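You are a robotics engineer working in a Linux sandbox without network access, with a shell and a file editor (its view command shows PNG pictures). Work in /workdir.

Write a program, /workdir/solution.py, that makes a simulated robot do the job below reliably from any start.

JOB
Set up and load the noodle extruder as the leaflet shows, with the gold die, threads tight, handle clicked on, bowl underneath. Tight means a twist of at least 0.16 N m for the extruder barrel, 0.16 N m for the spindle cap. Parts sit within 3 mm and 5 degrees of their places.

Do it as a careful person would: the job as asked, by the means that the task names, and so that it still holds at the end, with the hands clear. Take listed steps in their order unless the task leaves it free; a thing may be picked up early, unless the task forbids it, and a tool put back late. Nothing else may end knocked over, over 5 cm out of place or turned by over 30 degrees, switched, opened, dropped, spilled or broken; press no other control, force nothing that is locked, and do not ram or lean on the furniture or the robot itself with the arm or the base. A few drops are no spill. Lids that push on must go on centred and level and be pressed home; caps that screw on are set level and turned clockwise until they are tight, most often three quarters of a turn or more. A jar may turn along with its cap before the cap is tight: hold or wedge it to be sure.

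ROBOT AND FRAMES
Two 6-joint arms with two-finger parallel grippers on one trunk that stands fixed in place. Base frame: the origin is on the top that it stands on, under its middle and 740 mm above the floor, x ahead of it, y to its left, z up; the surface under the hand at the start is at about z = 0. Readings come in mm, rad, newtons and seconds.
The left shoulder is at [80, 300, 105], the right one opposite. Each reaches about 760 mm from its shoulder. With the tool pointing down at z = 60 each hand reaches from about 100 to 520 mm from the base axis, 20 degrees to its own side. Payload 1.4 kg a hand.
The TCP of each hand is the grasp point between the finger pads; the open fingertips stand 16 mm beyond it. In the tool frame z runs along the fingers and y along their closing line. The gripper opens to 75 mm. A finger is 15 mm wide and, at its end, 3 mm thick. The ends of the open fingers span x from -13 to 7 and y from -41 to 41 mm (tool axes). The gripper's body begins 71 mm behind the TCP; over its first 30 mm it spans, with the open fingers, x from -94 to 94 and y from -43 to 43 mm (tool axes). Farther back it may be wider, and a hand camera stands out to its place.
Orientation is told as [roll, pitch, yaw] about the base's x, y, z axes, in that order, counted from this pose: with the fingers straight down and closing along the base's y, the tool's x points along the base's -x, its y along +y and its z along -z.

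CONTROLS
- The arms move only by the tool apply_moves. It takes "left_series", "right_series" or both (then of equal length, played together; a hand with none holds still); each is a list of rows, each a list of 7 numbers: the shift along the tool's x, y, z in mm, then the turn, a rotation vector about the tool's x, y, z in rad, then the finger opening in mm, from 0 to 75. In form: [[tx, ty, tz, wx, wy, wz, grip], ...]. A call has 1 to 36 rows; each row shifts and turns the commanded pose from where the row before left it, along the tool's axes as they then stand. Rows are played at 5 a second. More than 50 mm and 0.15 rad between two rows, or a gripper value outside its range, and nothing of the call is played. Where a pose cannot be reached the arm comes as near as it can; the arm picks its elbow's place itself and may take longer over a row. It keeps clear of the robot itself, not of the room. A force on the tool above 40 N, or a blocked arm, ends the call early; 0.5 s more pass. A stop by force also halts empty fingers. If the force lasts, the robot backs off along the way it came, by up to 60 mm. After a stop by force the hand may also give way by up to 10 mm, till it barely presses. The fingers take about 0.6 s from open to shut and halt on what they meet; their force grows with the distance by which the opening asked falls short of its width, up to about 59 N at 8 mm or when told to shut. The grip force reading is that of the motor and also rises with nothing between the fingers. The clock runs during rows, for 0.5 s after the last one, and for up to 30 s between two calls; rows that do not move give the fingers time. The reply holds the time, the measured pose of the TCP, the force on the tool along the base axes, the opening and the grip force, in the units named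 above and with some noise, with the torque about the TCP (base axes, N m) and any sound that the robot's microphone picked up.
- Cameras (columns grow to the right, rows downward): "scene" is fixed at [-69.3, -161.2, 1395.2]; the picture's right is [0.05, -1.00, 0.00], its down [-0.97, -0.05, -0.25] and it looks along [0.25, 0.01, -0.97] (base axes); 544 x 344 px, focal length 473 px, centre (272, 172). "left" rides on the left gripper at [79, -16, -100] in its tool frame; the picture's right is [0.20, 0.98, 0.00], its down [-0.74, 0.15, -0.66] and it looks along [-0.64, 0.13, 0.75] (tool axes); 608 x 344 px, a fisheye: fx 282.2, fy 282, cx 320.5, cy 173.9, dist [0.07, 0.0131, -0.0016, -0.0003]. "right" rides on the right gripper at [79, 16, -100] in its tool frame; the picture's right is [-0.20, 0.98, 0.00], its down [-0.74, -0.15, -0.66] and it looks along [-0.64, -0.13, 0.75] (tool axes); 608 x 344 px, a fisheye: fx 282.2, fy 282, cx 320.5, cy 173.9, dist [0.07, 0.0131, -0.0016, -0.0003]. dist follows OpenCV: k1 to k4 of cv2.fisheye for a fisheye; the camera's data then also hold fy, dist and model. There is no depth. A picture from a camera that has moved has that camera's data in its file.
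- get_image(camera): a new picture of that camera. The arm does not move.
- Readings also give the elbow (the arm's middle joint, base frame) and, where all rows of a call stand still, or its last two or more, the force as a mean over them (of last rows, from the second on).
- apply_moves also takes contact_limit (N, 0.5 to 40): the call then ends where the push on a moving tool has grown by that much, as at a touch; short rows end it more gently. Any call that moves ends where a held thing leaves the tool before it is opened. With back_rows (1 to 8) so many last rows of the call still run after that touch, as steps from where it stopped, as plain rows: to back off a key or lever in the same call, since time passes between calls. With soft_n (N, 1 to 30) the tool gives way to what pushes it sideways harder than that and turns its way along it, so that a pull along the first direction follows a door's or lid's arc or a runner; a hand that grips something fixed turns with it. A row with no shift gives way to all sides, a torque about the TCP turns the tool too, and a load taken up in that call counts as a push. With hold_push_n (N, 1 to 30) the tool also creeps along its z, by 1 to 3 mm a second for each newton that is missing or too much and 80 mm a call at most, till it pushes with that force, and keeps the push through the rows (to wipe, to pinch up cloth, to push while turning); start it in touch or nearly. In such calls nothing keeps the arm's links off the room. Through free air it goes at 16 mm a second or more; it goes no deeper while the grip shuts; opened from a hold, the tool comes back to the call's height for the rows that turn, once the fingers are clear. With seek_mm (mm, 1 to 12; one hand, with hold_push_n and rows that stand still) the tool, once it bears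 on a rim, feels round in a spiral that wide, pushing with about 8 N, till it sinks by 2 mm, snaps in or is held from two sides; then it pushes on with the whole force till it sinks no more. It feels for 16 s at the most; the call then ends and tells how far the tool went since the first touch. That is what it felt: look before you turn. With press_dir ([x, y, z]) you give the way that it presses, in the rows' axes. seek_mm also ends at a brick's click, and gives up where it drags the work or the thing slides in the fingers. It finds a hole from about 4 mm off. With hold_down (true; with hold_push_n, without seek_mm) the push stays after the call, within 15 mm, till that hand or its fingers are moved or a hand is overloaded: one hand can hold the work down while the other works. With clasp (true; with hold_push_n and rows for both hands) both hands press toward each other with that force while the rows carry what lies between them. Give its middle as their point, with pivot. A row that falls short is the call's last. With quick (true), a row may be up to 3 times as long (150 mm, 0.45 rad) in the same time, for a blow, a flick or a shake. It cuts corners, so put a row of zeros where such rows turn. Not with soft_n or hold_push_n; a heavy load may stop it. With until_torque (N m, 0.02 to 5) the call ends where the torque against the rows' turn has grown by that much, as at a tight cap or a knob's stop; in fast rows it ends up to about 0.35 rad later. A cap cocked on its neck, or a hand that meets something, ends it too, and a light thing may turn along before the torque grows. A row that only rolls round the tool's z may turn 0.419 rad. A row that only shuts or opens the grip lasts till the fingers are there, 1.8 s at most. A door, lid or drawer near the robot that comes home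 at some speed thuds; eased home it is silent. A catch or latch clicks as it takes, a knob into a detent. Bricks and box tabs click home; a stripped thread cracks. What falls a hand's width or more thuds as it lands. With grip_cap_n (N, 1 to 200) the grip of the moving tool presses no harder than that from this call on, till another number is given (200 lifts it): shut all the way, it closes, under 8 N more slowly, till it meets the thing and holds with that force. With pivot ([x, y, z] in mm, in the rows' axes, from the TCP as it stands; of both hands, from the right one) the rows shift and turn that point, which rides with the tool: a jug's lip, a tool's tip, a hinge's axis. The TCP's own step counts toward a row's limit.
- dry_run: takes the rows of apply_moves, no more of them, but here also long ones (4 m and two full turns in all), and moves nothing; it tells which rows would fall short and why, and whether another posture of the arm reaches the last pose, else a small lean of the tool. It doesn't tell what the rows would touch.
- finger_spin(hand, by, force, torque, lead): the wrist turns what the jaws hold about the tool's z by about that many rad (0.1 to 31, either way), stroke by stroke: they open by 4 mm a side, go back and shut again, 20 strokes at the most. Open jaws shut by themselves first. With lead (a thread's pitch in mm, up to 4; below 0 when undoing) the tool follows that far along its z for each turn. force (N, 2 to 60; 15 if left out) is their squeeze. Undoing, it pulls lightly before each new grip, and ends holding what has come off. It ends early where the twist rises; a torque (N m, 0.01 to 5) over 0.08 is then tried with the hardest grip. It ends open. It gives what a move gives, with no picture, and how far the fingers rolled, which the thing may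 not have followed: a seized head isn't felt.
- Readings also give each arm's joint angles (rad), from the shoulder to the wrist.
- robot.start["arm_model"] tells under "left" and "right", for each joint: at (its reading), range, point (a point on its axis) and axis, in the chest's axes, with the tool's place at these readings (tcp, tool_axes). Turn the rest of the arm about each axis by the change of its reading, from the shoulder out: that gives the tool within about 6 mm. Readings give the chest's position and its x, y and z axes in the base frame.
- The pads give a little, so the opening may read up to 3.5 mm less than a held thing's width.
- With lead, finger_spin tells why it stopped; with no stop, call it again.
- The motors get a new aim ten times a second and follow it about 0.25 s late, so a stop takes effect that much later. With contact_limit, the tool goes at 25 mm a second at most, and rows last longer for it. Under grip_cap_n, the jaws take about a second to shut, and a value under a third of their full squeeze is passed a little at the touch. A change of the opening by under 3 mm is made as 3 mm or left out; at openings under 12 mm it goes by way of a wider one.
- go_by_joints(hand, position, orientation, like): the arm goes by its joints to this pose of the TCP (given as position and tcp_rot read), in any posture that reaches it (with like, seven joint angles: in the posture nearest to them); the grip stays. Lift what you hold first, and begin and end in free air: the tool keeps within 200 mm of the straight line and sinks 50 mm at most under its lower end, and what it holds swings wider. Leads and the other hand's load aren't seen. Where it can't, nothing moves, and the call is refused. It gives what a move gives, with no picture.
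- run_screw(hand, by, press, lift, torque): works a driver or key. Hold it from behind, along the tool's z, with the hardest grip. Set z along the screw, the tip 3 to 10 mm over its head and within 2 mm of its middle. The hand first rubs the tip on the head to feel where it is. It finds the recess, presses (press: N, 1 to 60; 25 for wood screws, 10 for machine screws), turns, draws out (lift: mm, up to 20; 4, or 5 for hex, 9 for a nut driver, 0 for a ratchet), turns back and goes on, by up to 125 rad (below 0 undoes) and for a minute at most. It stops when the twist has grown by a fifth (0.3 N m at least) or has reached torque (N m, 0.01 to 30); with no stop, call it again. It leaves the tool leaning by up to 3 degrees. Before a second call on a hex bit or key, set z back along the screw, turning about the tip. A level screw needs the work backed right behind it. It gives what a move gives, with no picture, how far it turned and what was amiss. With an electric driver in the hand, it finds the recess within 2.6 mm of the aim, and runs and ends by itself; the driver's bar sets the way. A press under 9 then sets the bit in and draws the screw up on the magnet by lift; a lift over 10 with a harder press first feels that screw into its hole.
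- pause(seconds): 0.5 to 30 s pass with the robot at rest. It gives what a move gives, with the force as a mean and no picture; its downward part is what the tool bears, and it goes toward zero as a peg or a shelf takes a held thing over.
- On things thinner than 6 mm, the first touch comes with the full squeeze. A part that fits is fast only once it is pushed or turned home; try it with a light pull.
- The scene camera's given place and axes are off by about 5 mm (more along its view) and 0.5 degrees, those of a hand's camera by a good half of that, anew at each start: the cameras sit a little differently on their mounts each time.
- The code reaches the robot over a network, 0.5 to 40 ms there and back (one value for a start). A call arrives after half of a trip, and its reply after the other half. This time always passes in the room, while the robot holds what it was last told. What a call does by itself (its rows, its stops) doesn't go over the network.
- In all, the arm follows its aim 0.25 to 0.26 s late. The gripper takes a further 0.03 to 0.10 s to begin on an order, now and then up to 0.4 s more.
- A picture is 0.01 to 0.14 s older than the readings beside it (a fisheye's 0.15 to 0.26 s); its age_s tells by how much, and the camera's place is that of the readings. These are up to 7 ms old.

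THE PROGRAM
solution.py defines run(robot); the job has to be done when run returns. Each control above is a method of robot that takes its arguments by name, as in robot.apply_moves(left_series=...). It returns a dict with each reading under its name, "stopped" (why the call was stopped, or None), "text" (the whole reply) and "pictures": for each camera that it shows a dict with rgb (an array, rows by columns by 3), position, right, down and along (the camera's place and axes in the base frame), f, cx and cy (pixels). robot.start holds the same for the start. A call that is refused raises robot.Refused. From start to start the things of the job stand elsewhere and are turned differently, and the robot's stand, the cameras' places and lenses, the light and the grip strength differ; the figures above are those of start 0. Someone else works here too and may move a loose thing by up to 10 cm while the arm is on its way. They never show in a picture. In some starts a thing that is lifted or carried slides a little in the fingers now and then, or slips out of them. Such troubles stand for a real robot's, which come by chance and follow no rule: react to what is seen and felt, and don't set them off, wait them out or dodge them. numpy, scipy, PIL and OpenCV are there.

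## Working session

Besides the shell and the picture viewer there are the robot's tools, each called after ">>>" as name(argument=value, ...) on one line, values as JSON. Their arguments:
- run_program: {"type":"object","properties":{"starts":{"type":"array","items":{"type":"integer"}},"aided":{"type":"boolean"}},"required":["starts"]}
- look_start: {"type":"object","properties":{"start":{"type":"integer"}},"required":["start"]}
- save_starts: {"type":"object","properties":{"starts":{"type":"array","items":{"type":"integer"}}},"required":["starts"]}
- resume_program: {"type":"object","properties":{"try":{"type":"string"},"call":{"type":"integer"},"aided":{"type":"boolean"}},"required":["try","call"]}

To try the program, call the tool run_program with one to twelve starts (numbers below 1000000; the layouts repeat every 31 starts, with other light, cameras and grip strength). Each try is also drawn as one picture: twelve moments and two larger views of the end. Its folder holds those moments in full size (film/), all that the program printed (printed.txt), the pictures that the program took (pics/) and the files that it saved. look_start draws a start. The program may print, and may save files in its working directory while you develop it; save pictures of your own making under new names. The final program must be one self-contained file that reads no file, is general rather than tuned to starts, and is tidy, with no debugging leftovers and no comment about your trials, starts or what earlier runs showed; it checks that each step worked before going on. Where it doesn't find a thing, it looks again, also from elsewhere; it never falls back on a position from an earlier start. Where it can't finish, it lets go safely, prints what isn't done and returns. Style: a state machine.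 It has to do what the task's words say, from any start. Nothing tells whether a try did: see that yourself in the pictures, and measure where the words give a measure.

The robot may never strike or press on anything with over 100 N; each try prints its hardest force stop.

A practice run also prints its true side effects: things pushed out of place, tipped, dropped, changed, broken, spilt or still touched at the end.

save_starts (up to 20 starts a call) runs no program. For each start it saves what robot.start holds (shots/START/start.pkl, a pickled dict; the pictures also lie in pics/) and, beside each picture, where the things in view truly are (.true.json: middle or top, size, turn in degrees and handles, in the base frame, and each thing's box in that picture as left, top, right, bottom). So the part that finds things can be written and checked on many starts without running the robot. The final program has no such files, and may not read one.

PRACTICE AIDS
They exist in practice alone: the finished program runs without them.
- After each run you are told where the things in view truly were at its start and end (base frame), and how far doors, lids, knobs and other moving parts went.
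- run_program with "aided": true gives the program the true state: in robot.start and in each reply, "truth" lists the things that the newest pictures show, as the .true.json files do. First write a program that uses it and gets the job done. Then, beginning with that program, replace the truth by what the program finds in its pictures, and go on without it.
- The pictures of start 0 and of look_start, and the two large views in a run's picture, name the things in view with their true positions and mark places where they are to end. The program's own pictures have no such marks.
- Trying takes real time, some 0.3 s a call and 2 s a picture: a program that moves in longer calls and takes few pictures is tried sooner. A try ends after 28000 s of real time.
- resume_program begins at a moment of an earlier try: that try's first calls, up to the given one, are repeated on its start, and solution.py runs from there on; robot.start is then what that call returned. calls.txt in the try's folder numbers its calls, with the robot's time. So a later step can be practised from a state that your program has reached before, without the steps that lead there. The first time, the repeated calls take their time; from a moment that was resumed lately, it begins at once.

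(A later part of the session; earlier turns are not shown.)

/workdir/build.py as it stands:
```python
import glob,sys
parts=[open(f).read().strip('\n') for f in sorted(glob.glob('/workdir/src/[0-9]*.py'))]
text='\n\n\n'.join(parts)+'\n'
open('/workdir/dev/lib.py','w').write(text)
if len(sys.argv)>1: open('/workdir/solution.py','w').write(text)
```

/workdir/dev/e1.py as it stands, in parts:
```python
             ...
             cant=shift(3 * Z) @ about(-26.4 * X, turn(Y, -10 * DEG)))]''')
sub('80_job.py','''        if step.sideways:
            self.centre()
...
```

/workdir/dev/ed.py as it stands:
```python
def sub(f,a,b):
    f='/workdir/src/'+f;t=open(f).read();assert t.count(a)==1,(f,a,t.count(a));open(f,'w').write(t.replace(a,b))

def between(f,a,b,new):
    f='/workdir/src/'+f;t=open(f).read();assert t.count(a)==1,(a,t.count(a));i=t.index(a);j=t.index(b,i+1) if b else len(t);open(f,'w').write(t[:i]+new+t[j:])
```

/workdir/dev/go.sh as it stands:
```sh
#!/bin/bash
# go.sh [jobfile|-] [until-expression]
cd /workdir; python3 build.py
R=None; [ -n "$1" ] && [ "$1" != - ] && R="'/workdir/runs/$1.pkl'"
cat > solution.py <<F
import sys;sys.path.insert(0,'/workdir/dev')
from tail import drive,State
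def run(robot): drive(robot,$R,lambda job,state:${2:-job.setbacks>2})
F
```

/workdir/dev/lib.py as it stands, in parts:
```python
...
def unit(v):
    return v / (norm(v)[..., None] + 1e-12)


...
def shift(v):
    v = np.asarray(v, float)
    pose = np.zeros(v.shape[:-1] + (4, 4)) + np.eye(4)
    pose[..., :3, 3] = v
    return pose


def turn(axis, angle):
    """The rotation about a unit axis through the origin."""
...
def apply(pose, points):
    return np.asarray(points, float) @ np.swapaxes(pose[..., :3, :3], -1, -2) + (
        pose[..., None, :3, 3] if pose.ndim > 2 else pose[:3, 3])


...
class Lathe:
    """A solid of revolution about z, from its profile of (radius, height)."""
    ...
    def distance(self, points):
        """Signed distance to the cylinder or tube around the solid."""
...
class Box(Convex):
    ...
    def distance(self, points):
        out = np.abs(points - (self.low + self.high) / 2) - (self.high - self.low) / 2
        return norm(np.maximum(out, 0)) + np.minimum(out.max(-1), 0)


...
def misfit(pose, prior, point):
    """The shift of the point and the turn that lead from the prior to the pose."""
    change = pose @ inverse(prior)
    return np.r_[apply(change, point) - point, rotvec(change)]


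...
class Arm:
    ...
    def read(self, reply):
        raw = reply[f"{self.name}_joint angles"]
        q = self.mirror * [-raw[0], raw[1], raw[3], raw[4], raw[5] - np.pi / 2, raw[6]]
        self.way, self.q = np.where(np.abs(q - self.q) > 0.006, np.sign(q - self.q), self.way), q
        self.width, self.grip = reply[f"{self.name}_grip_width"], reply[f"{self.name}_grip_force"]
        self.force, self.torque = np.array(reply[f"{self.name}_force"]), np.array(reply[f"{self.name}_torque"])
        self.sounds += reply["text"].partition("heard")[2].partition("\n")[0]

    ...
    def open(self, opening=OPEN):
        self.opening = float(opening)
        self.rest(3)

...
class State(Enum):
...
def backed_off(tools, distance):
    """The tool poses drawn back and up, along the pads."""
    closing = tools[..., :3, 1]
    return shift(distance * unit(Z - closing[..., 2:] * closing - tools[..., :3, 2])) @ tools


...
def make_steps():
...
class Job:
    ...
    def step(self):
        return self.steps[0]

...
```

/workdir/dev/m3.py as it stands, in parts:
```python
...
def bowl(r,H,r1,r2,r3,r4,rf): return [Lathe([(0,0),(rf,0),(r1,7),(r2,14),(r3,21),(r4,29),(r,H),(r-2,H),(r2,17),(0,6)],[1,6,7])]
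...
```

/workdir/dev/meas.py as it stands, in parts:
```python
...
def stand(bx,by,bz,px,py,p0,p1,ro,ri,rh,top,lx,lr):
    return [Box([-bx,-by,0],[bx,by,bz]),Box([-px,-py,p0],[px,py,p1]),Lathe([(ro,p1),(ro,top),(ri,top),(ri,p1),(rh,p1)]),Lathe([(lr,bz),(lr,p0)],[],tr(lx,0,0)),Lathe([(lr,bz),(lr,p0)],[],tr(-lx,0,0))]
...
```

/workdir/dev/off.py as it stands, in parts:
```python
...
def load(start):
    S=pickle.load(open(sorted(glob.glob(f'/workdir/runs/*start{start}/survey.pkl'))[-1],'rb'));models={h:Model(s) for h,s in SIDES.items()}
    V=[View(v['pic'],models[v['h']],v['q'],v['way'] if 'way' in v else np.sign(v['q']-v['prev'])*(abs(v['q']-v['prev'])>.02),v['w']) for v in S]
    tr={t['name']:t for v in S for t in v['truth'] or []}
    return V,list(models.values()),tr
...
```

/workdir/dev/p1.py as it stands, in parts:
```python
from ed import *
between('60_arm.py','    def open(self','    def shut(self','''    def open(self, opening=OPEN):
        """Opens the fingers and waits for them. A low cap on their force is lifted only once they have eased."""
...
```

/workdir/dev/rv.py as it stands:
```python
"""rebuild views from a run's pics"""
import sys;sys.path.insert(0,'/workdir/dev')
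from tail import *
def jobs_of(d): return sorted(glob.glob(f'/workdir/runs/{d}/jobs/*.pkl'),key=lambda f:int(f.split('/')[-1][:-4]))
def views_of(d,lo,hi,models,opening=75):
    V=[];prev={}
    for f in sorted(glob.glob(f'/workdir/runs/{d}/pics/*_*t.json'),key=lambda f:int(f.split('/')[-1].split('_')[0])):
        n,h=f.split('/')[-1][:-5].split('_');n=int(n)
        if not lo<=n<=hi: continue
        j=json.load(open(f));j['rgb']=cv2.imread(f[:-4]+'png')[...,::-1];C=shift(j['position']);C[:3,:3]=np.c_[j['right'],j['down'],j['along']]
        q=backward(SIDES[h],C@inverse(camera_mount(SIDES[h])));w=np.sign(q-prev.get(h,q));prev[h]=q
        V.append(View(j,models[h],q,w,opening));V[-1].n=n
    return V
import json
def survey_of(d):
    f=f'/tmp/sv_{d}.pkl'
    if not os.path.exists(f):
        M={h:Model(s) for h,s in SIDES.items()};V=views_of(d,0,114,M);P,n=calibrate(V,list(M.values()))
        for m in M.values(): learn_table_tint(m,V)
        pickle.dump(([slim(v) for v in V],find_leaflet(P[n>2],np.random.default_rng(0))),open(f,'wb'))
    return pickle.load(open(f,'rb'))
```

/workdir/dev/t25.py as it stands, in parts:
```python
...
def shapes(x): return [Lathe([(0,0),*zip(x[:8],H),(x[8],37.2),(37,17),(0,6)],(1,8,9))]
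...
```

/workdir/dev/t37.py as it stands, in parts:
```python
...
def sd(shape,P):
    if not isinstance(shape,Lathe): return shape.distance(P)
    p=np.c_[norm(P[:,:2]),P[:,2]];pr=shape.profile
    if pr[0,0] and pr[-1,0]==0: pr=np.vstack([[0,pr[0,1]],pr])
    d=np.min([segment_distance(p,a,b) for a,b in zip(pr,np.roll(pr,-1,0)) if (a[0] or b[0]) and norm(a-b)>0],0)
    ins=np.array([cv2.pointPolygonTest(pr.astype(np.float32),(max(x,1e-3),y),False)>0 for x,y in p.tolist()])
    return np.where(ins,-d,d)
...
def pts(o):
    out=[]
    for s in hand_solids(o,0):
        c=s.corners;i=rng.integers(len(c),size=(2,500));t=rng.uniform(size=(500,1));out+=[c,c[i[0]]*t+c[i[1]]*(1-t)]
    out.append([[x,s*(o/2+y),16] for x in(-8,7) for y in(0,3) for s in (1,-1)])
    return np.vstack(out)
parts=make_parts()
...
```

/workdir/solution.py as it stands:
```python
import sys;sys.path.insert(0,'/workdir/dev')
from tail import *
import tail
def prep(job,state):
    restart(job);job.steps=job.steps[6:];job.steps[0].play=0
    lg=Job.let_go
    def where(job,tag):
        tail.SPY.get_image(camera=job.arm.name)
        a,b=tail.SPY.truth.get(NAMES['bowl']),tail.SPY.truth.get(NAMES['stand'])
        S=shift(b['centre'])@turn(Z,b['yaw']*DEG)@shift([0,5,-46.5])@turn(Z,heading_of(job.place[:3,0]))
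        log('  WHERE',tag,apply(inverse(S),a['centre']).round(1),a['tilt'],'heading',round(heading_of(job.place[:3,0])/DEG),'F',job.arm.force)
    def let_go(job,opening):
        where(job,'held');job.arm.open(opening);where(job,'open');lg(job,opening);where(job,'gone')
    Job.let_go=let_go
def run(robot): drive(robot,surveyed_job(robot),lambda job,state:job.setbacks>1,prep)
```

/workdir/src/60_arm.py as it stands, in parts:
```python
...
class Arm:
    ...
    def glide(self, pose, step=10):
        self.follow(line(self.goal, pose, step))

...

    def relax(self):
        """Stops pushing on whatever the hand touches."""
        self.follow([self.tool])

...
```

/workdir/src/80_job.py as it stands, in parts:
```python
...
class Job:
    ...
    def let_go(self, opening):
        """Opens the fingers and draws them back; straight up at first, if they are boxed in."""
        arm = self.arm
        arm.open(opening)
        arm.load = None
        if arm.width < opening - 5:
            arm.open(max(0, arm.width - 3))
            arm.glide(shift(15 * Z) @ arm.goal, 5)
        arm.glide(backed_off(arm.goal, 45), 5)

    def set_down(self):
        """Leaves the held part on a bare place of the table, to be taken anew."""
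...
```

View /workdir/view/a.png

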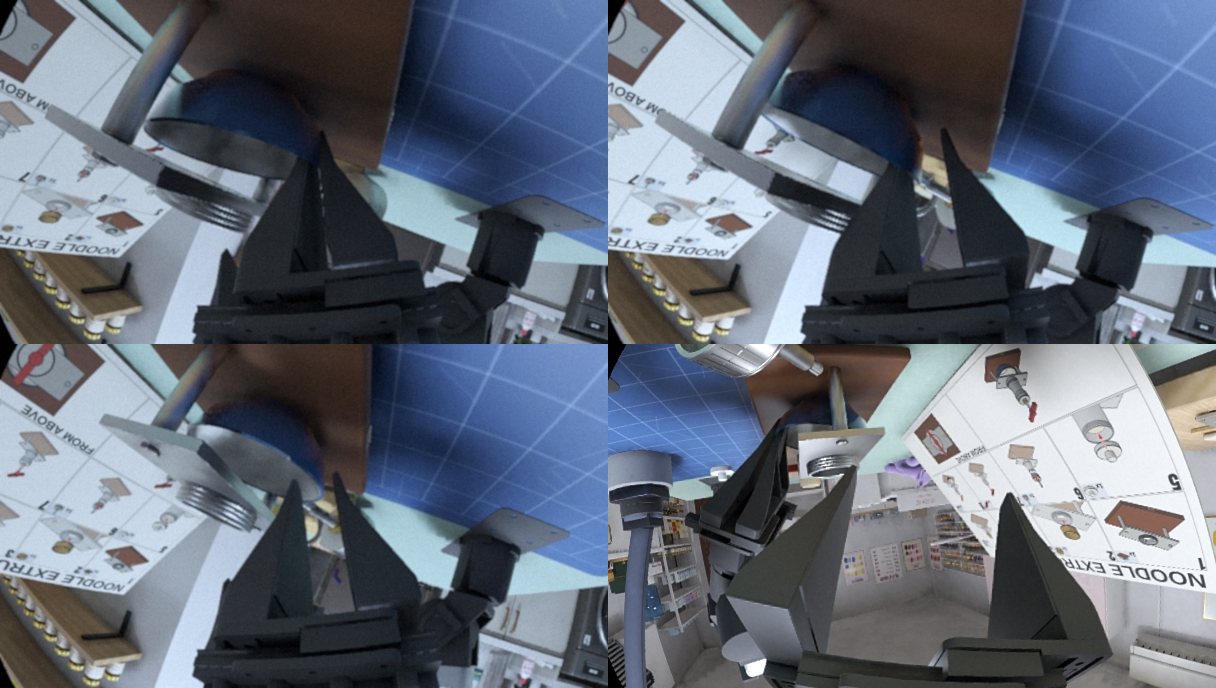

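```bash
cd /workdir/dev; cat > t50.py <<'E'
import sys;sys.argv=sys.argv[:1]
exec(open('t37.py').read())
st=make_steps()[-1];bowl=parts['bowl'];stand=parts['stand']
for k,h in enumerate(st.holds):
  tool=st.cant@st.tipping@h   # in the landed bowl's frame
  print('hold',k,'tool z',tool[:3,2].round(2),'x',tool[:3,0].round(2),'pos',tool[:3,3].round(1),'back',(backed_off(tool,1)-tool)[:3,3].round(2))
  for parting in (19,24):
    P=pts(parting)
    for name,d in (('back',(backed_off(tool,1)-tool)[:3,3]),('inplane',unit(Z-tool[2,1]*tool[:3,1])),('20',np.array([-.34,0,.94])),('10',np.array([-.17,0,.98])),('up',Z)):
        g=[];e=[]
        for s in (0,5,10,15,20,25,30,45):
            W=apply(shift(s*d)@tool,P);g.append(round(sd(bowl.shapes[0],W).min(),1))
            e.append(min(round(np.min([x.distance(apply(shift(15*Z)@turn(Z,hd*DEG),W)) for x in stand.shapes[2:]+[Lathe([(30,81),(30,96),(25,96),(25,160),(0,160),(0,81)])]]),1) for hd in (80,90,100)))
        print(parting,name.ljust(8),'bowl',*g,' plate',*e)
E
python3 t50.py
```

```text
hold 0 tool z [ 0.38 -0.6  -0.7 ] x [ 0.29  0.8  -0.53] pos [-50.5   4.8  32.1] back [-0.45  0.34  0.83]
19 back     bowl 2.2 2.6 3.1 3.5 3.7 5.6 9.2 22.7  plate -1.6 0.6 3.1 5.3 7.8 9.4 10.6 14.1
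19 inplane  bowl 2.2 3.0 3.0 3.9 4.3 6.9 10.8 24.7  plate -1.6 1.0 4.0 6.8 9.6 11.4 13.1 18.0
19 20       bowl 2.2 3.8 4.4 6.1 7.2 9.5 12.0 24.2  plate -1.6 0.5 2.6 5.2 6.8 8.0 8.7 11.9
19 10       bowl 2.2 4.5 6.1 6.8 6.1 5.5 7.9 21.3  plate -1.6 0.1 1.0 2.7 3.4 3.8 3.6 4.4
19 up       bowl 2.2 5.3 5.5 4.3 2.7 1.3 5.4 19.3  plate -1.6 -0.3 -0.6 0.2 0.3 -0.4 -1.0 0.4
24 back     bowl 4.6 5.0 5.5 5.8 6.1 7.4 10.7 23.3  plate -0.5 -1.1 1.0 3.3 5.7 7.1 8.5 11.9
24 inplane  bowl 4.6 5.5 5.4 6.4 6.7 8.7 12.3 25.4  plate -0.5 -0.7 1.9 4.6 7.4 9.0 10.6 15.8
24 20       bowl 4.6 6.2 6.9 8.6 9.7 11.7 13.8 24.9  plate -0.5 -1.3 0.5 2.7 4.5 5.5 6.3 9.7
24 10       bowl 4.6 7.0 8.5 9.3 8.5 7.8 9.2 21.3  plate -0.5 -2.2 -1.0 0.3 1.2 1.3 1.2 3.0
24 up       bowl 4.6 7.7 7.9 6.8 5.2 3.6 5.4 18.7  plate -0.5 -2.6 -2.2 -0.4 -1.9 -2.6 -2.1 -0.8
hold 1 tool z [ 0.38  0.6  -0.7 ] x [ 0.29 -0.8  -0.53] pos [-50.5  -4.8  32.1] back [-0.45 -0.34  0.83]
19 back     bowl 2.2 2.6 3.0 3.4 3.7 5.6 9.2 22.7  plate -1.5 0.6 2.9 5.3 7.7 9.4 10.8 14.1
19 inplane  bowl 2.2 3.0 3.0 4.0 4.3 6.9 10.8 24.7  plate -1.5 1.1 3.8 6.6 9.4 11.3 12.9 18.0
19 20       bowl 2.2 3.8 4.4 6.1 7.2 9.5 12.0 24.2  plate -1.5 0.4 2.6 4.8 6.9 7.7 8.6 11.9
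19 10       bowl 2.2 4.5 6.1 6.8 6.1 5.5 7.9 21.3  plate -1.5 -0.4 1.1 2.3 3.6 3.5 3.5 4.4
19 up       bowl 2.2 5.3 5.5 4.3 2.7 1.3 5.4 19.3  plate -1.5 -1.1 -0.6 0.0 0.3 -0.7 -1.3 0.4
24 back     bowl 4.6 5.1 5.5 5.8 6.1 7.4 10.7 23.3  plate -1.4 -1.1 0.9 3.2 5.8 7.1 8.4 11.9
24 inplane  bowl 4.6 5.5 5.4 6.4 6.7 8.7 12.3 25.4  plate -1.4 -0.6 1.8 4.6 7.4 9.0 10.6 15.8
24 20       bowl 4.6 6.2 6.9 8.6 9.7 11.7 13.8 24.9  plate -1.4 -1.3 0.6 2.8 4.5 5.4 6.3 9.7
24 10       bowl 4.6 6.9 8.5 9.3 8.5 7.8 9.2 21.3  plate -1.4 -2.2 -1.0 0.3 1.1 1.1 1.2 3.0
24 up       bowl 4.6 7.7 7.9 6.8 5.2 3.6 5.4 18.7  plate -1.4 -2.6 -2.3 -1.3 -1.6 -1.9 -1.8 -0.8
```

```bash
cd /workdir/dev; cat > t51.py <<'E'
from rv import *
for r in sys.argv[1:]:
    for f in jobs_of(r):
        job,state,n,truth=pickle.load(open(f,'rb'))
        if state in(State.CHECK,State.SEAT):
            a=job.arm;print(r,n,state.name,job.step.name,a.name,'fr',(a.friction/DEG).round(2),'drift',(a.drift/DEG).round(2),'off',misfit(a.tool,a.goal,a.goal[:3,3])[:3].round(1))
E
python3 t51.py 045_start6{2,3,4,5,6,7,8,9}; grep -c settled ../runs/045_start63/out.txt; grep settled ../runs/045_start6[3458]/out.txt | cut -c9-
```

```text
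045_start62 152 SEAT bowl right fr [0.29 0.12 0.21 0.05 0.21 0.32] drift [-0.08 -0.17 -0.03  0.34  0.21  0.06] off [ 0.4  0.3 -0. ]
045_start62 170 CHECK bowl right fr [0.2  0.13 0.19 0.18 0.05 0.18] drift [ 0.07 -0.19 -0.02  0.5   0.04 -0.06] off [-0.  -0.9 -2.4]
045_start62 205 SEAT bowl right fr [0.27 0.25 0.1  0.14 0.12 0.21] drift [-0.07  0.12 -0.09  0.04  0.07  0.03] off [ 0.2 -0.1 -1.6]
045_start62 232 CHECK bowl right fr [0.17 0.23 0.08 0.05 0.07 0.17] drift [-0.07  0.07  0.04  0.08  0.15 -0.14] off [-0.3 -1.1 -2.1]
045_start63 152 SEAT bowl right fr [0.27 0.38 0.33 0.39 0.33 0.21] drift [ 0.07  0.14  0.04 -0.19 -0.08 -0.09] off [1.2 1.  0.5]
045_start63 209 CHECK bowl right fr [0.08 0.42 0.26 0.7  0.38 0.22] drift [ 0.04  0.68  0.5   1.21  0.28 -0.34] off [ -0.8  -8.4 -11. ]
045_start63 243 SEAT bowl right fr [0.25 0.42 0.18 0.19 0.34 0.25] drift [-0.17 -0.   -0.1   0.02 -0.04  0.03] off [-0.7 -2.1 -3.1]
045_start63 277 CHECK bowl right fr [0.11 0.33 0.19 0.09 0.27 0.12] drift [-0.17  0.1   0.01  0.03  0.11 -0.19] off [ 2.2 -1.1 -1.3]
045_start64 150 SEAT bowl right fr [0.22 0.42 0.26 0.22 0.52 0.47] drift [-0.03  0.25 -0.1   0.02  0.1   0.05] off [ 0.5 -0.8  0.3]
045_start64 197 CHECK bowl right fr [0.14 0.2  0.23 0.31 0.14 0.1 ] drift [-0.03  0.33 -0.24  0.05  0.26  0.08] off [-1.  -1.1 -1. ]
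045_start64 230 SEAT bowl left fr [0.29 0.36 0.17 0.44 0.37 0.43] drift [-0.01  0.06  0.05 -0.04  0.03 -0.03] off [-0.3  2.  -1.4]
045_start64 286 CHECK bowl left fr [0.12 0.25 0.05 0.15 0.27 0.08] drift [ 0.11  0.13  0.09  0.05 -0.14 -0.02] off [ 0.4  2.  -3.3]
045_start65 151 SEAT bowl right fr [0.35 0.14 0.13 0.16 0.27 0.26] drift [-0.03  0.05  0.15 -0.19  0.07 -0.02] off [-0.5  0.3 -0.3]
045_start65 185 CHECK bowl right fr [0.28 0.37 0.35 0.7  0.21 0.19] drift [-0.09  0.05  0.26  0.06  0.2   0.01] off [-1.7 -2.3 -2.4]
045_start65 221 SEAT bowl right fr [0.3  0.41 0.32 0.71 0.28 0.17] drift [-0.02  0.04 -0.04 -0.02  0.07 -0.02] off [-2.7 -2.5 -2. ]
045_start65 255 CHECK bowl right fr [0.16 0.21 0.16 0.13 0.26 0.08] drift [-0.16 -0.08  0.02  0.03  0.04 -0.01] off [ 2.1 -1.2  0.3]
045_start66 152 SEAT bowl right fr [0.12 0.24 0.25 0.09 0.25 0.2 ] drift [ 0.08 -0.01 -0.02  0.22  0.13 -0.02] off [0.4 0.3 0.8]
045_start66 181 CHECK bowl right fr [0.11 0.29 0.08 0.21 0.32 0.2 ] drift [-0.01  0.29 -0.11  0.16  0.06 -0.19] off [ 0.9 -0.7 -1.6]
045_start66 218 SEAT bowl right fr [0.22 0.3  0.05 0.06 0.31 0.28] drift [-0.11 -0.04 -0.05  0.05 -0.01  0.08] off [ 0.1 -1.  -1. ]
045_start66 246 CHECK bowl right fr [0.27 0.26 0.33 0.14 0.06 0.13] drift [-0.   -0.01 -0.07  0.18 -0.04 -0.02] off [-0.7  0.4  1. ]
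045_start67 151 SEAT bowl right fr [0.28 0.45 0.51 0.58 0.24 0.36] drift [0.02 0.17 0.01 0.03 0.   0.07] off [-0.4  0.3  0.5]
045_start67 166 CHECK bowl right fr [0.28 0.39 0.29 0.28 0.31 0.27] drift [ 0.02  0.24 -0.21  0.33 -0.07 -0.03] off [-0.8 -1.8 -2.2]
045_start67 201 SEAT bowl right fr [0.31 0.37 0.19 0.22 0.29 0.32] drift [ 0.03 -0.01 -0.1   0.05  0.01 -0.05] off [ 0.4 -0.6 -1.1]
045_start67 237 CHECK bowl right fr [0.07 0.47 0.05 0.16 0.19 0.11] drift [-0.19  0.02 -0.06  0.11  0.1   0.03] off [-0.4 -1.1 -0.8]
045_start68 151 SEAT bowl right fr [0.17 0.34 0.31 0.14 0.4  0.34] drift [-0.05  0.08 -0.07  0.12  0.06  0.11] off [0.5 1.2 1.1]
045_start68 168 CHECK bowl right fr [0.13 0.27 0.31 0.09 0.28 0.24] drift [-0.11  0.13 -0.06 -0.06  0.1   0.16] off [ 1.7  0.2 -0.4]
045_start68 212 SEAT bowl left fr [0.2  0.46 0.39 1.2  0.46 0.18] drift [ 0.29 -0.18 -0.56 -0.98  0.4  -0.2 ] off [ 0.1 -0.7  3.3]
045_start68 264 CHECK bowl left fr [0.09 0.25 0.2  0.14 0.15 0.05] drift [ 0.04 -0.02 -0.05  0.08  0.07 -0.01] off [ 0.9  0.1 -1.2]
045_start69 150 SEAT bowl right fr [0.31 0.36 0.31 0.66 0.34 0.27] drift [-0.1   0.06 -0.04 -0.07 -0.05 -0.06] off [-0.7 -0.6  0.1]
045_start69 174 CHECK bowl right fr [0.05 0.17 0.18 0.05 0.06 0.13] drift [-0.23 -0.11  0.    0.02  0.06  0.18] off [ 3.1 -1.1 -0.8]
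045_start69 211 SEAT bowl left fr [0.27 0.35 0.27 0.35 0.32 0.37] drift [ 0.03 -0.05 -0.03  0.05 -0.07 -0.03] off [ 1.1  0.6 -0. ]
045_start69 245 CHECK bowl left fr [0.1  0.44 0.45 0.27 0.2  0.09] drift [-0.04 -0.13  0.09 -0.03  0.02  0.14] off [-0.1 -1.   0. ]
7
045_start63/out.txt:[130]   settled [-0.2 -0.6 -1.2]
045_start63/out.txt:[169]   settled [ 0.3 -0.1 -0. ]
045_start63/out.txt:[186]   settled [0.6 0.4 0.5]
045_start63/out.txt:[203]   settled [-0.1  0.8  1.3]
045_start63/out.txt:[235]   settled [-0.6 -0.2 -0.1]
045_start63/out.txt:[261]   settled [ 1.1 -0.7  0.2]
045_start63/out.txt:[271]   settled [-0.3 -0.1  0.2]
045_start64/out.txt:[129]   settled [-0.2 -1.   0.7]
045_start64/out.txt:[162]   settled [0.4 0.3 0.4]
045_start64/out.txt:[173]   settled [-0.3 -0.1  0.4]
045_start64/out.txt:[191]   settled [0.1 0.1 0.1]
045_start64/out.txt:[222]   settled [-0.5  0.6  0.1]
045_start64/out.txt:[247]   settled [ 1.4 -0.4  1.8]
045_start64/out.txt:[264]   settled [-0.5  0.1 -0.3]
045_start64/out.txt:[280]   settled [ 0.3 -0.2  0.7]
045_start65/out.txt:[130]   settled [-0.8  0.7 -0.5]
045_start65/out.txt:[163]   settled [-0.1  0.3  0.3]
045_start65/out.txt:[179]   settled [-0.3  0.1  0.2]
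045_start65/out.txt:[213]   settled [-0.5 -0.9 -0.2]
045_start65/out.txt:[239]   settled [-0.3  1.   0.3]
045_start65/out.txt:[249]   settled [-0.4  0.  -0.7]
045_start68/out.txt:[129]   settled [-0.1  1.  -0.3]
045_start68/out.txt:[162]   settled [-0.3  0.1  0.7]
045_start68/out.txt:[204]   settled [-0.9  1.9 -1.6]
045_start68/out.txt:[230]   settled [ 1.3 -1.7  1.1]
045_start68/out.txt:[242]   settled [0.  0.1 0.3]
045_start68/out.txt:[258]   settled [-0.2  0.3 -0.5]
```

```bash
cd /workdir/dev; cat > e2.py <<'E'
from ed import *
sub('80_job.py','''        arm = self.arm
        arm.open(opening)
        arm.load = None
''','''        arm = self.arm
        arm.open(opening)
        arm.load = None
        arm.unwind()
''')
sub('80_job.py','''        arm.glide(backed_off(arm.goal, 45), 5)

    def set_down''','''        arm.glide(shift(12 * self.step.sideways * Z) @ backed_off(arm.goal, 45), 5)

    def set_down''')
sub('60_arm.py','''    def relax(self):''','''    def unwind(self):
        """Drops what was learnt while the hand was held back, so that the next move starts true."""
        self.drift, self.friction = self.drift.clip(-0.2 * DEG, 0.2 * DEG), self.friction.clip(0.15 * DEG, 0.45 * DEG)
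        self.goal = self.tool

    def relax(self):''')
E
python3 e2.py; cd ..; dev/go.sh - 'job.setbacks>4'; cat solution.py
```

```text
import sys;sys.path.insert(0,'/workdir/dev')
from tail import drive,State
def run(robot): drive(robot,None,lambda job,state:job.setbacks>4)
```

>>> run_program(starts=[70,71,72,73,74,75,76,77], aided=true)

```text
start 70: the program ran to its end; ended at 1669 s after 814 calls; force stops 0; side effects: none; picture: runs/046_start70/film.png
truly, at the start (base frame, mm): noodle extruder stand middle [290.0, 105.0, 47.0], turned -90.0 degrees; round hole die middle [451.0, 366.0, 11.0], turned -154.0 degrees; buckwheat dough roll middle [303.0, -130.0, 39.0], turned 60.0 degrees; extruder piston middle [240.0, -49.0, 17.0], turned -159.0 degrees; blue noodle bowl middle [414.0, -314.0, 24.0], turned 4.0 degrees; extruder barrel middle [374.0, 251.0, 28.0], turned -110.0 degrees; spindle cap middle [165.0, 537.0, 24.0], turned 169.0 degrees; spindle handle middle [329.0, -209.0, 19.0], turned -86.0 degrees; dough board middle [329.0, -203.0, 4.0], turned -86.0 degrees; extruder parts board middle [280.0, 430.0, 4.0], turned -85.0 degrees; noodle extruder leaflet middle [561.0, 99.0, 133.0], turned -85.0 degrees; purple towel middle [641.0, -340.0, 23.0], its own corners [[645.0, -259.0, 3.0], [530.0, -357.0, 9.0], [741.0, -399.0, 3.0], [609.0, -266.0, 48.0]], 27% lying open; slotted die middle [259.0, 557.0, 19.0], turned -85.0 degrees
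truly, at the end (base frame, mm): noodle extruder stand middle [291.0, 105.0, 47.0], turned -91.0 degrees; blue noodle bowl middle [297.0, 107.0, 35.0], turned 25.0 degrees; extruder barrel middle [296.0, 105.0, 120.0], turned -160.0 degrees; spindle cap middle [296.0, 105.0, 193.0], turned -22.0 degrees; spindle handle middle [296.0, 105.0, 239.0], turned -51.0 degrees; extruder parts board middle [280.0, 430.0, 4.0], turned -85.0 degrees; dough board middle [329.0, -203.0, 4.0], turned -86.0 degrees; noodle extruder leaflet middle [563.0, 98.0, 133.0], turned -85.0 degrees; purple towel middle [641.0, -340.0, 23.0], its own corners [[645.0, -259.0, 3.0], [530.0, -357.0, 9.0], [741.0, -399.0, 3.0], [609.0, -266.0, 48.0]], 27% lying open
truly, parts that move: noodle press thickness dial turns from 0 (shut) to 100 (open) degrees: 0 at the start, 0 to 0 on the way, 0 at the end

start 71: the program ran to its end; ended at 437 s after 190 calls; force stops 0; side effects: none; picture: runs/046_start71/film.png
truly, at the start (base frame, mm): noodle extruder stand middle [258.0, 1.0, 47.0], turned -89.0 degrees; round hole die middle [396.0, 242.0, 11.0], turned 119.0 degrees; buckwheat dough roll middle [322.0, -133.0, 39.0], turned 144.0 degrees; extruder piston middle [102.0, -142.0, 12.0], turned -116.0 degrees; blue noodle bowl middle [295.0, -397.0, 26.0], turned -90.0 degrees; extruder barrel middle [169.0, 311.0, 28.0], turned -78.0 degrees; spindle cap middle [347.0, 378.0, 29.0], turned -98.0 degrees; spindle handle middle [300.0, -301.0, 19.0], turned -90.0 degrees; dough board middle [300.0, -295.0, 4.0], turned -90.0 degrees; extruder parts board middle [281.0, 319.0, 4.0], turned -74.0 degrees; slotted die middle [236.0, 439.0, 19.0], turned -74.0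 degrees; purple towel middle [641.0, -440.0, 23.0], its own corners [[645.0, -359.0, 3.0], [530.0, -457.0, 9.0], [741.0, -499.0, 3.0], [609.0, -366.0, 48.0]], 27% lying open; noodle extruder leaflet middle [562.0, 32.0, 133.0], turned -85.0 degrees
truly, at the end (base frame, mm): noodle extruder stand middle [258.0, 1.0, 47.0], turned -89.0 degrees; round hole die middle [263.0, 2.0, 92.0], turned 33.0 degrees; buckwheat dough roll middle [322.0, -133.0, 39.0], turned 144.0 degrees; extruder piston middle [102.0, -142.0, 12.0], turned -116.0 degrees; blue noodle bowl middle [295.0, -397.0, 26.0], turned -90.0 degrees; extruder barrel middle [169.0, 311.0, 28.0], turned -78.0 degrees; spindle cap middle [347.0, 378.0, 29.0], turned -98.0 degrees; spindle handle middle [300.0, -301.0, 19.0], turned -90.0 degrees; noodle extruder leaflet middle [562.0, 32.0, 133.0], turned -85.0 degrees; dough board middle [300.0, -295.0, 4.0], turned -90.0 degrees; extruder parts board middle [281.0, 319.0, 4.0], turned -74.0 degrees; slotted die middle [236.0, 439.0, 19.0], turned -74.0 degrees

start 72: the program ran to its end; ended at 1609 s after 751 calls; force stops 0; side effects: none; picture: runs/046_start72/film.png
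truly, at the start (base frame, mm): noodle extruder stand middle [297.0, 209.0, 47.0], turned -77.0 degrees; round hole die middle [372.0, 571.0, 18.0], turned -31.0 degrees; buckwheat dough roll middle [214.0, 88.0, 19.0], turned -96.0 degrees; extruder piston middle [271.0, -20.0, 20.0], turned 4.0 degrees; blue noodle bowl middle [311.0, -196.0, 26.0], turned -93.0 degrees; extruder barrel middle [123.0, 456.0, 28.0], turned 35.0 degrees; spindle cap middle [372.0, 450.0, 29.0], turned -165.0 degrees; spindle handle middle [322.0, -101.0, 19.0], turned -93.0 degrees; noodle extruder leaflet middle [589.0, 229.0, 133.0], turned -91.0 degrees; dough board middle [322.0, -95.0, 4.0], turned -93.0 degrees; purple towel middle [641.0, -240.0, 23.0], its own corners [[645.0, -159.0, 3.0], [530.0, -257.0, 9.0], [741.0, -299.0, 3.0], [609.0, -166.0, 48.0]], 27% lying open; extruder parts board middle [300.0, 542.0, 4.0], turned -94.0 degrees; slotted die middle [298.0, 671.0, 19.0], turned -94.0 degrees
truly, at the end (base frame, mm): noodle extruder stand middle [297.0, 209.0, 47.0], turned -77.0 degrees; blue noodle bowl middle [303.0, 210.0, 35.0], turned -4.0 degrees; extruder barrel middle [302.0, 210.0, 120.0], turned -171.0 degrees; spindle cap middle [302.0, 210.0, 193.0], turned -163.0 degrees; spindle handle middle [302.0, 210.0, 239.0], turned -87.0 degrees; extruder parts board middle [299.0, 542.0, 4.0], turned -94.0 degrees; dough board middle [322.0, -95.0, 4.0], turned -93.0 degrees; noodle extruder leaflet middle [589.0, 229.0, 133.0], turned -91.0 degrees; slotted die middle [298.0, 671.0, 19.0], turned -94.0 degrees; purple towel middle [641.0, -240.0, 23.0], its own corners [[645.0, -159.0, 3.0], [530.0, -257.0, 9.0], [741.0, -299.0, 3.0], [609.0, -166.0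, 48.0]], 27% lying open

start 73: the program ran to its end; ended at 1418 s after 669 calls; force stops 0; side effects: none; picture: runs/046_start73/film.png
truly, at the start (base frame, mm): noodle extruder stand middle [207.0, 73.0, 47.0], turned -97.0 degrees; round hole die middle [186.0, 388.0, 17.0], turned 56.0 degrees; buckwheat dough roll middle [128.0, -131.0, 19.0], turned -92.0 degrees; extruder piston middle [293.0, -167.0, 20.0], turned 97.0 degrees; blue noodle bowl middle [245.0, -347.0, 26.0], turned -90.0 degrees; extruder barrel middle [313.0, 393.0, 36.0], turned -79.0 degrees; spindle cap middle [390.0, 114.0, 21.0], turned 120.0 degrees; spindle handle middle [250.0, -251.0, 19.0], turned -90.0 degrees; dough board middle [250.0, -245.0, 4.0], turned -90.0 degrees; extruder parts board middle [256.0, 370.0, 4.0], turned -97.0 degrees; purple towel middle [591.0, -390.0, 23.0], its own corners [[595.0, -309.0, 3.0], [480.0, -407.0, 9.0], [691.0, -449.0, 3.0], [559.0, -316.0, 48.0]], 27% lying open; slotted die middle [262.0, 498.0, 19.0], turned -97.0 degrees; noodle extruder leaflet middle [515.0, 35.0, 133.0], turned -103.0 degrees; noodle press thickness dial middle [798.0, 390.0, 150.0], turned to 0.0 degrees (shut 0.0, open 100.0)
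truly, at the end (base frame, mm): noodle extruder stand middle [208.0, 74.0, 47.0], turned -97.0 degrees; blue noodle bowl middle [245.0, -347.0, 26.0], turned -90.0 degrees; extruder barrel middle [213.0, 73.0, 120.0], turned 119.0 degrees; spindle cap middle [213.0, 73.0, 193.0], turned 177.0 degrees; spindle handle middle [250.0, -251.0, 19.0], turned -90.0 degrees; extruder parts board middle [256.0, 370.0, 4.0], turned -97.0 degrees; noodle extruder leaflet middle [515.0, 35.0, 133.0], turned -103.0 degrees; dough board middle [250.0, -245.0, 4.0], turned -90.0 degrees; slotted die middle [262.0, 498.0, 19.0], turned -97.0 degrees
truly, parts that move: noodle press thickness dial turns from 0 (shut) to 100 (open) degrees: 0 at the start, 0 to 0 on the way, 0 at the end

start 74: the program ran to its end; ended at 1758 s after 794 calls; force stops 0; side effects: none; picture: runs/046_start74/film.png
truly, at the start (base frame, mm): noodle extruder stand middle [252.0, 29.0, 47.0], turned -94.0 degrees; round hole die middle [300.0, 204.0, 19.0], turned -18.0 degrees; buckwheat dough roll middle [355.0, -220.0, 39.0], turned 82.0 degrees; extruder piston middle [73.0, -112.0, 12.0], turned 137.0 degrees; blue noodle bowl middle [305.0, -381.0, 26.0], turned -88.0 degrees; extruder barrel middle [338.0, 373.0, 36.0], turned -5.0 degrees; spindle cap middle [450.0, 266.0, 21.0], turned 17.0 degrees; spindle handle middle [307.0, -285.0, 19.0], turned -88.0 degrees; extruder parts board middle [334.0, 326.0, 4.0], turned -92.0 degrees; dough board middle [306.0, -279.0, 4.0], turned -88.0 degrees; slotted die middle [328.0, 455.0, 19.0], turned -92.0 degrees; purple towel middle [641.0, -440.0, 23.0], its own corners [[645.0, -359.0, 3.0], [530.0, -457.0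, 9.0], [741.0, -499.0, 3.0], [609.0, -366.0, 48.0]], 27% lying open; noodle extruder leaflet middle [583.0, -29.0, 133.0], turned -101.0 degrees
truly, at the end (base frame, mm): noodle extruder stand middle [190.0, 56.0, 47.0], turned -92.0 degrees; blue noodle bowl middle [194.0, 55.0, 35.0], turned 22.0 degrees; extruder barrel middle [195.0, 56.0, 120.0], turned 105.0 degrees; spindle cap middle [195.0, 56.0, 193.0], turned -83.0 degrees; spindle handle middle [195.0, 56.0, 239.0], turned 57.0 degrees; extruder parts board middle [334.0, 326.0, 4.0], turned -92.0 degrees; dough board middle [306.0, -279.0, 4.0], turned -88.0 degrees; purple towel middle [641.0, -440.0, 23.0], its own corners [[645.0, -359.0, 3.0], [530.0, -457.0, 9.0], [741.0, -499.0, 3.0], [609.0, -366.0, 48.0]], 27% lying open
truly, parts that move: noodle press thickness dial turns from 0 (shut) to 100 (open) degrees: 0 at the start, 0 to 0 on the way, 0 at the end

start 75: the program ran to its end; ended at 1627 s after 736 calls; force stops 0; side effects: none; picture: runs/046_start75/film.png
truly, at the start (base frame, mm): noodle extruder stand middle [294.0, -93.0, 47.0], turned -77.0 degrees; round hole die middle [89.0, 128.0, 11.0], turned -21.0 degrees; buckwheat dough roll middle [355.0, -248.0, 39.0], turned 9.0 degrees; extruder piston middle [267.0, -258.0, 17.0], turned -118.0 degrees; blue noodle bowl middle [320.0, -491.0, 26.0], turned -94.0 degrees; extruder barrel middle [385.0, 110.0, 33.0], turned -30.0 degrees; spindle cap middle [292.0, 123.0, 29.0], turned -17.0 degrees; spindle handle middle [333.0, -396.0, 19.0], turned -94.0 degrees; slotted die middle [330.0, 338.0, 19.0], turned -96.0 degrees; extruder parts board middle [327.0, 210.0, 4.0], turned -96.0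 degrees; dough board middle [333.0, -390.0, 4.0], turned -94.0 degrees; noodle extruder leaflet middle [585.0, -91.0, 133.0], turned -91.0 degrees; purple towel middle [641.0, -540.0, 23.0], its own corners [[645.0, -459.0, 3.0], [530.0, -557.0, 9.0], [741.0, -599.0, 3.0], [609.0, -466.0, 48.0]], 27% lying open
truly, at the end (base frame, mm): noodle extruder stand middle [293.0, -94.0, 47.0], turned -77.0 degrees; blue noodle bowl middle [299.0, -91.0, 35.0], turned 38.0 degrees; extruder barrel middle [298.0, -93.0, 120.0], turned -180.0 degrees; spindle cap middle [298.0, -93.0, 193.0], turned -125.0 degrees; spindle handle middle [298.0, -93.0, 239.0], turned -77.0 degrees; slotted die middle [330.0, 339.0, 19.0], turned -96.0 degrees; dough board middle [333.0, -390.0, 4.0], turned -94.0 degrees; extruder parts board middle [326.0, 211.0, 4.0], turned -96.0 degrees; noodle extruder leaflet middle [585.0, -91.0, 133.0], turned -91.0 degrees; purple towel middle [641.0, -540.0, 23.0], its own corners [[645.0, -459.0, 3.0], [530.0, -557.0, 9.0], [741.0, -599.0, 3.0], [609.0, -466.0, 48.0]], 27% lying open

start 76: the program ran to its end; ended at 1904 s after 882 calls; force stops 0; side effects: none; picture: runs/046_start76/film.png
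truly, at the start (base frame, mm): noodle extruder stand middle [274.0, 45.0, 47.0], turned -97.0 degrees; round hole die middle [216.0, 301.0, 19.0], turned -102.0 degrees; buckwheat dough roll middle [301.0, -99.0, 39.0], turned -81.0 degrees; extruder piston middle [196.0, -122.0, 20.0], turned -173.0 degrees; blue noodle bowl middle [245.0, -347.0, 26.0], turned -90.0 degrees; extruder barrel middle [240.0, 205.0, 33.0], turned 13.0 degrees; spindle cap middle [170.0, 416.0, 24.0], turned -36.0 degrees; spindle handle middle [250.0, -251.0, 19.0], turned -90.0 degrees; dough board middle [250.0, -245.0, 4.0], turned -90.0 degrees; extruder parts board middle [243.0, 360.0, 4.0], turned -102.0 degrees; purple towel middle [591.0, -390.0, 23.0], its own corners [[595.0, -309.0, 3.0], [480.0, -407.0, 9.0], [691.0, -449.0, 3.0], [559.0, -316.0, 48.0]], 27% lying open; slotted die middle [260.0, 487.0, 19.0], turned -102.0 degrees; noodle extruder leaflet middle [542.0, 45.0, 133.0], turned -78.0 degrees; noodle press thickness dial middle [798.0, 390.0, 150.0], turned to 0.0 degrees (shut 0.0, open 100.0)
truly, at the end (base frame, mm): noodle extruder stand middle [274.0, 45.0, 47.0], turned -97.0 degrees; blue noodle bowl middle [278.0, 45.0, 35.0], turned -10.0 degrees; extruder barrel middle [279.0, 44.0, 120.0], turned 84.0 degrees; spindle cap middle [279.0, 44.0, 193.0], turned 174.0 degrees; spindle handle middle [279.0, 44.0, 239.0], turned -67.0 degrees; extruder parts board middle [243.0, 360.0, 4.0], turned -102.0 degrees; slotted die middle [260.0, 487.0, 19.0], turned -102.0 degrees; dough board middle [250.0, -245.0, 4.0], turned -90.0 degrees; purple towel middle [591.0, -390.0, 23.0], its own corners [[595.0, -309.0, 3.0], [480.0, -407.0, 9.0], [691.0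, -449.0, 3.0], [559.0, -316.0, 48.0]], 27% lying open; noodle extruder leaflet middle [542.0, 45.0, 133.0], turned -78.0 degrees
truly, parts that move: noodle press thickness dial turns from 0 (shut) to 100 (open) degrees: 0 at the start, 0 to 0 on the way, 0 at the end

start 77: the program ran to its end; ended at 1721 s after 807 calls; force stops 0; side effects: none; picture: runs/046_start77/film.png
truly, at the start (base frame, mm): noodle extruder stand middle [262.0, 2.0, 47.0], turned -77.0 degrees; round hole die middle [261.0, 214.0, 19.0], turned 177.0 degrees; buckwheat dough roll middle [345.0, -197.0, 39.0], turned 49.0 degrees; extruder piston middle [241.0, -231.0, 20.0], turned -99.0 degrees; blue noodle bowl middle [295.0, -397.0, 26.0], turned -90.0 degrees; extruder barrel middle [433.0, 386.0, 28.0], turned -125.0 degrees; spindle cap middle [399.0, 273.0, 37.0], turned 94.0 degrees; spindle handle middle [300.0, -301.0, 19.0], turned -90.0 degrees; extruder parts board middle [328.0, 315.0, 4.0], turned -92.0 degrees; dough board middle [300.0, -295.0, 4.0], turned -90.0 degrees; slotted die middle [322.0, 443.0, 19.0], turned -92.0 degrees; purple towel middle [641.0, -440.0, 23.0], its own corners [[645.0, -359.0, 3.0], [530.0, -457.0, 9.0], [741.0, -499.0, 3.0], [609.0, -366.0, 48.0]], 27% lying open; noodle extruder leaflet middle [562.0, -14.0, 133.0], turned -86.0 degrees
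truly, at the end (base frame, mm): noodle extruder stand middle [262.0, 2.0, 47.0], turned -77.0 degrees; blue noodle bowl middle [268.0, 2.0, 35.0], turned 27.0 degrees; extruder barrel middle [267.0, 3.0, 120.0], turned 53.0 degrees; spindle cap middle [267.0, 3.0, 193.0], turned 88.0 degrees; spindle handle middle [267.0, 3.0, 239.0], turned -77.0 degrees; extruder parts board middle [328.0, 315.0, 4.0], turned -92.0 degrees; slotted die middle [322.0, 443.0, 19.0], turned -92.0 degrees; dough board middle [300.0, -295.0, 4.0], turned -90.0 degrees; purple towel middle [641.0, -440.0, 23.0], its own corners [[645.0, -359.0, 3.0], [530.0, -457.0, 9.0], [741.0, -499.0, 3.0], [609.0, -366.0, 48.0]], 27% lying open
truly, parts that move: noodle press thickness dial turns from 0 (shut) to 100 (open) degrees: 0 at the start, 0 to 0 on the way, 0 at the end
```

```bash
cd /workdir; cat dev/log.sh; for s in 70 71 72 73 74 75 76 77; do echo == $s; grep -E "^[A-Z_]+: |Error|END|RUB|STOP|moved|REFUSED|heard|relay True|no viewp" runs/046_start$s/out.txt | cut -c1-170; done
```

```text
#!/bin/bash
# log.sh RUN : compact log
grep -vE "battery|exhaust|fit#|settled|push|twist|CLOSE|shut|lower|plan|identify|heard|STOP stopped in row [0-9]* \((left|right) hand\): the torque" /workdir/runs/$1/out.txt | sed -E 's/^(-?[0-9.]+ )+//' | cut -c1-130 | awk '/==/{printf "%s%s:%s ", $1,substr($3,1,3),substr($4,1,3);next}{print "\n" $0}' | grep -v '^$'
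== 70
[137]   STOP stopped in row 2 (left hand): the held thing left the tool; the commanded pose is now the measured one [0.01, 0.02, 0.02] [0.02, -0.05, 0.0]
CARRY: stopped in row 2 (left hand): the held thing left the tool; the commanded pose is now the measured one
[215]   RUB [ 2.4 -1.2 10.5]
[288]   RUB [-0.9  1.4 12. ]
[360]   STOP stopped in row 6 (left hand): the torque grew by the amount asked; the commanded pose is now the measured one [-0.16, -0.01, -0.22] [0.03, -0.01, -0.02]
[649]   STOP stopped in row 15 (left hand): the torque grew by the amount asked; the commanded pose is now the measured one [-0.04, -0.04, -0.15] [0.0, 0.01, -0.01]
[739]   TEXT heard: snap
[739]   heard : snap
[814] END [] t=1669 real=1940
== 71
PICK: no grasp takes the barrel to its place
PICK: no grasp takes the barrel to its place
PICK: no grasp takes the barrel to its place
PICK: no grasp takes the barrel to its place
PICK: no grasp takes the barrel to its place
[190] END ['barrel', 'dough', 'piston', 'cap', 'handle', 'bowl'] t=437 real=650
== 72
[308]   STOP stopped in row 14 (left hand): the torque grew by the amount asked; the commanded pose is now the measured one [-0.04, 0.05, -0.08] [0.03, 0.01, 0.03]
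[512]   RUB [ 0.3 -0.8 10.2]
[594]   STOP stopped in row 6 (left hand): the torque grew by the amount asked; the commanded pose is now the measured one [-0.09, -0.09, -0.29] [0.02, -0.03, -0.02]
[679]   TEXT heard: snap
[679]   heard : snap
[751] END [] t=1609 real=1915
== 73
[128]   TRUTH moved extruder barrel [313.0, 393.0, 36.0] -> [297.0, 390.0, 36.0] -81.0 -159.0
PICK: the barrel lies differently
[308]   STOP stopped in row 18 (right hand): the torque grew by the amount asked; the commanded pose is now the measured one [0.02, -0.03, -0.01] [-0.02, 0.08, -0.19]
CARRY: the right hand is held back
SET_DOWN: no free way for the left arm
[513]   RUB [-0.3  1.3 19.1]
[638]   STOP stopped in row 19 (right hand): the torque grew by the amount asked; the commanded pose is now the measured one [-0.02, -0.01, -0.03] [-0.12, 0.07, -0.23]
PICK: no grasp takes the handle to its place
PICK: no grasp takes the handle to its place
PICK: no grasp takes the handle to its place
PICK: no grasp takes the handle to its place
PICK: no grasp takes the handle to its place
[669] END ['handle', 'bowl'] t=1418 real=1744
== 74
[115]   TRUTH moved noodle extruder stand [252.0, 29.0, 47.0] -> [189.0, 56.0, 47.0] -94.0 -93.0
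SURVEY: the stand is not where it was
[311]   STOP stopped in row 9 (left hand): the torque grew by the amount asked; the commanded pose is now the measured one [-0.05, -0.1, -0.23] [0.01, -0.02, -0.02]
[455]   plan left lean 115 relay True
[602]   STOP stopped in row 24 (left hand): the torque grew by the amount asked; the commanded pose is now the measured one [0.08, 0.06, -0.19] [0.0, 0.02, 0.02]
[627]   plan right lean 25 relay True
[716]   TEXT heard: snap
[716]   heard : snap
[794] END [] t=1758 real=2100
== 75
[308]   STOP stopped in row 8 (right hand): the torque grew by the amount asked; the commanded pose is now the measured one [-0.01, -0.01, 0.0] [0.03, 0.02, -0.37]
[579]   STOP stopped in row 20 (right hand): the torque grew by the amount asked; the commanded pose is now the measured one [0.02, 0.04, 0.01] [-0.13, 0.06, -0.3]
[652]   RUB [ 1.2 -0.5 17.7]
[663]   TEXT heard: snap
[663]   heard : snap
[736] END [] t=1627 real=1987
== 76
[192]   STOP stopped in row 6 (left hand): the held thing left the tool; the commanded pose is now the measured one [-0.01, -0.03, 0.0] [0.05, -0.02, 0.0]
PICK: stopped in row 6 (left hand): the held thing left the tool; the commanded pose is now the measured one
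[330]   STOP stopped in row 8 (right hand): the torque grew by the amount asked; the commanded pose is now the measured one [-0.04, 0.02, -0.03] [0.13, 0.19, -0.13]
[368]   STOP stopped in row 2 (right hand): the held thing left the tool; the commanded pose is now the measured one [-0.02, 0.05, 0.05] [0.0, -0.02, 0.0]
PICK: stopped in row 2 (right hand): the held thing left the tool; the commanded pose is now the measured one
[370]   STOP stopped (right hand): the held thing left the tool; the commanded pose is now the measured one [-0.04, -0.01, -0.03] [0.02, 0.02, 0.01]
[640]   STOP stopped in row 15 (right hand): the torque grew by the amount asked; the commanded pose is now the measured one [-0.05, -0.01, -0.01] [-0.07, 0.0, -0.23]
[662]   plan right lean 25 relay True
PICK: the handle is not where it was
[752]   TEXT heard: snap
[752]   heard : snap
CHECK: the bowl does not sit right
[882] END [] t=1904 real=2310
== 77
[128]   STOP stopped in row 6 (left hand): the held thing left the tool; the commanded pose is now the measured one [0.01, 0.01, 0.03] [-0.01, -0.01, -0.03]
PICK: stopped in row 6 (left hand): the held thing left the tool; the commanded pose is now the measured one
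[199]   RUB [ 1.9 -1.4 15.2]
[268]   RUB [ 1.1 -0.3 13.1]
[344]   STOP stopped in row 6 (left hand): the torque grew by the amount asked; the commanded pose is now the measured one [0.16, -0.11, -0.15] [0.06, 0.03, 0.0]
[545]   RUB [ 1.2  2.  12.7]
[617]   STOP stopped in row 15 (left hand): the torque grew by the amount asked; the commanded pose is now the measured one [0.01, -0.01, -0.15] [-0.01, 0.02, 0.02]
[638]   plan right lean 25 relay True
[729]   TEXT heard: snap
[729]   heard : snap
[807] END [] t=1721 real=2015
```

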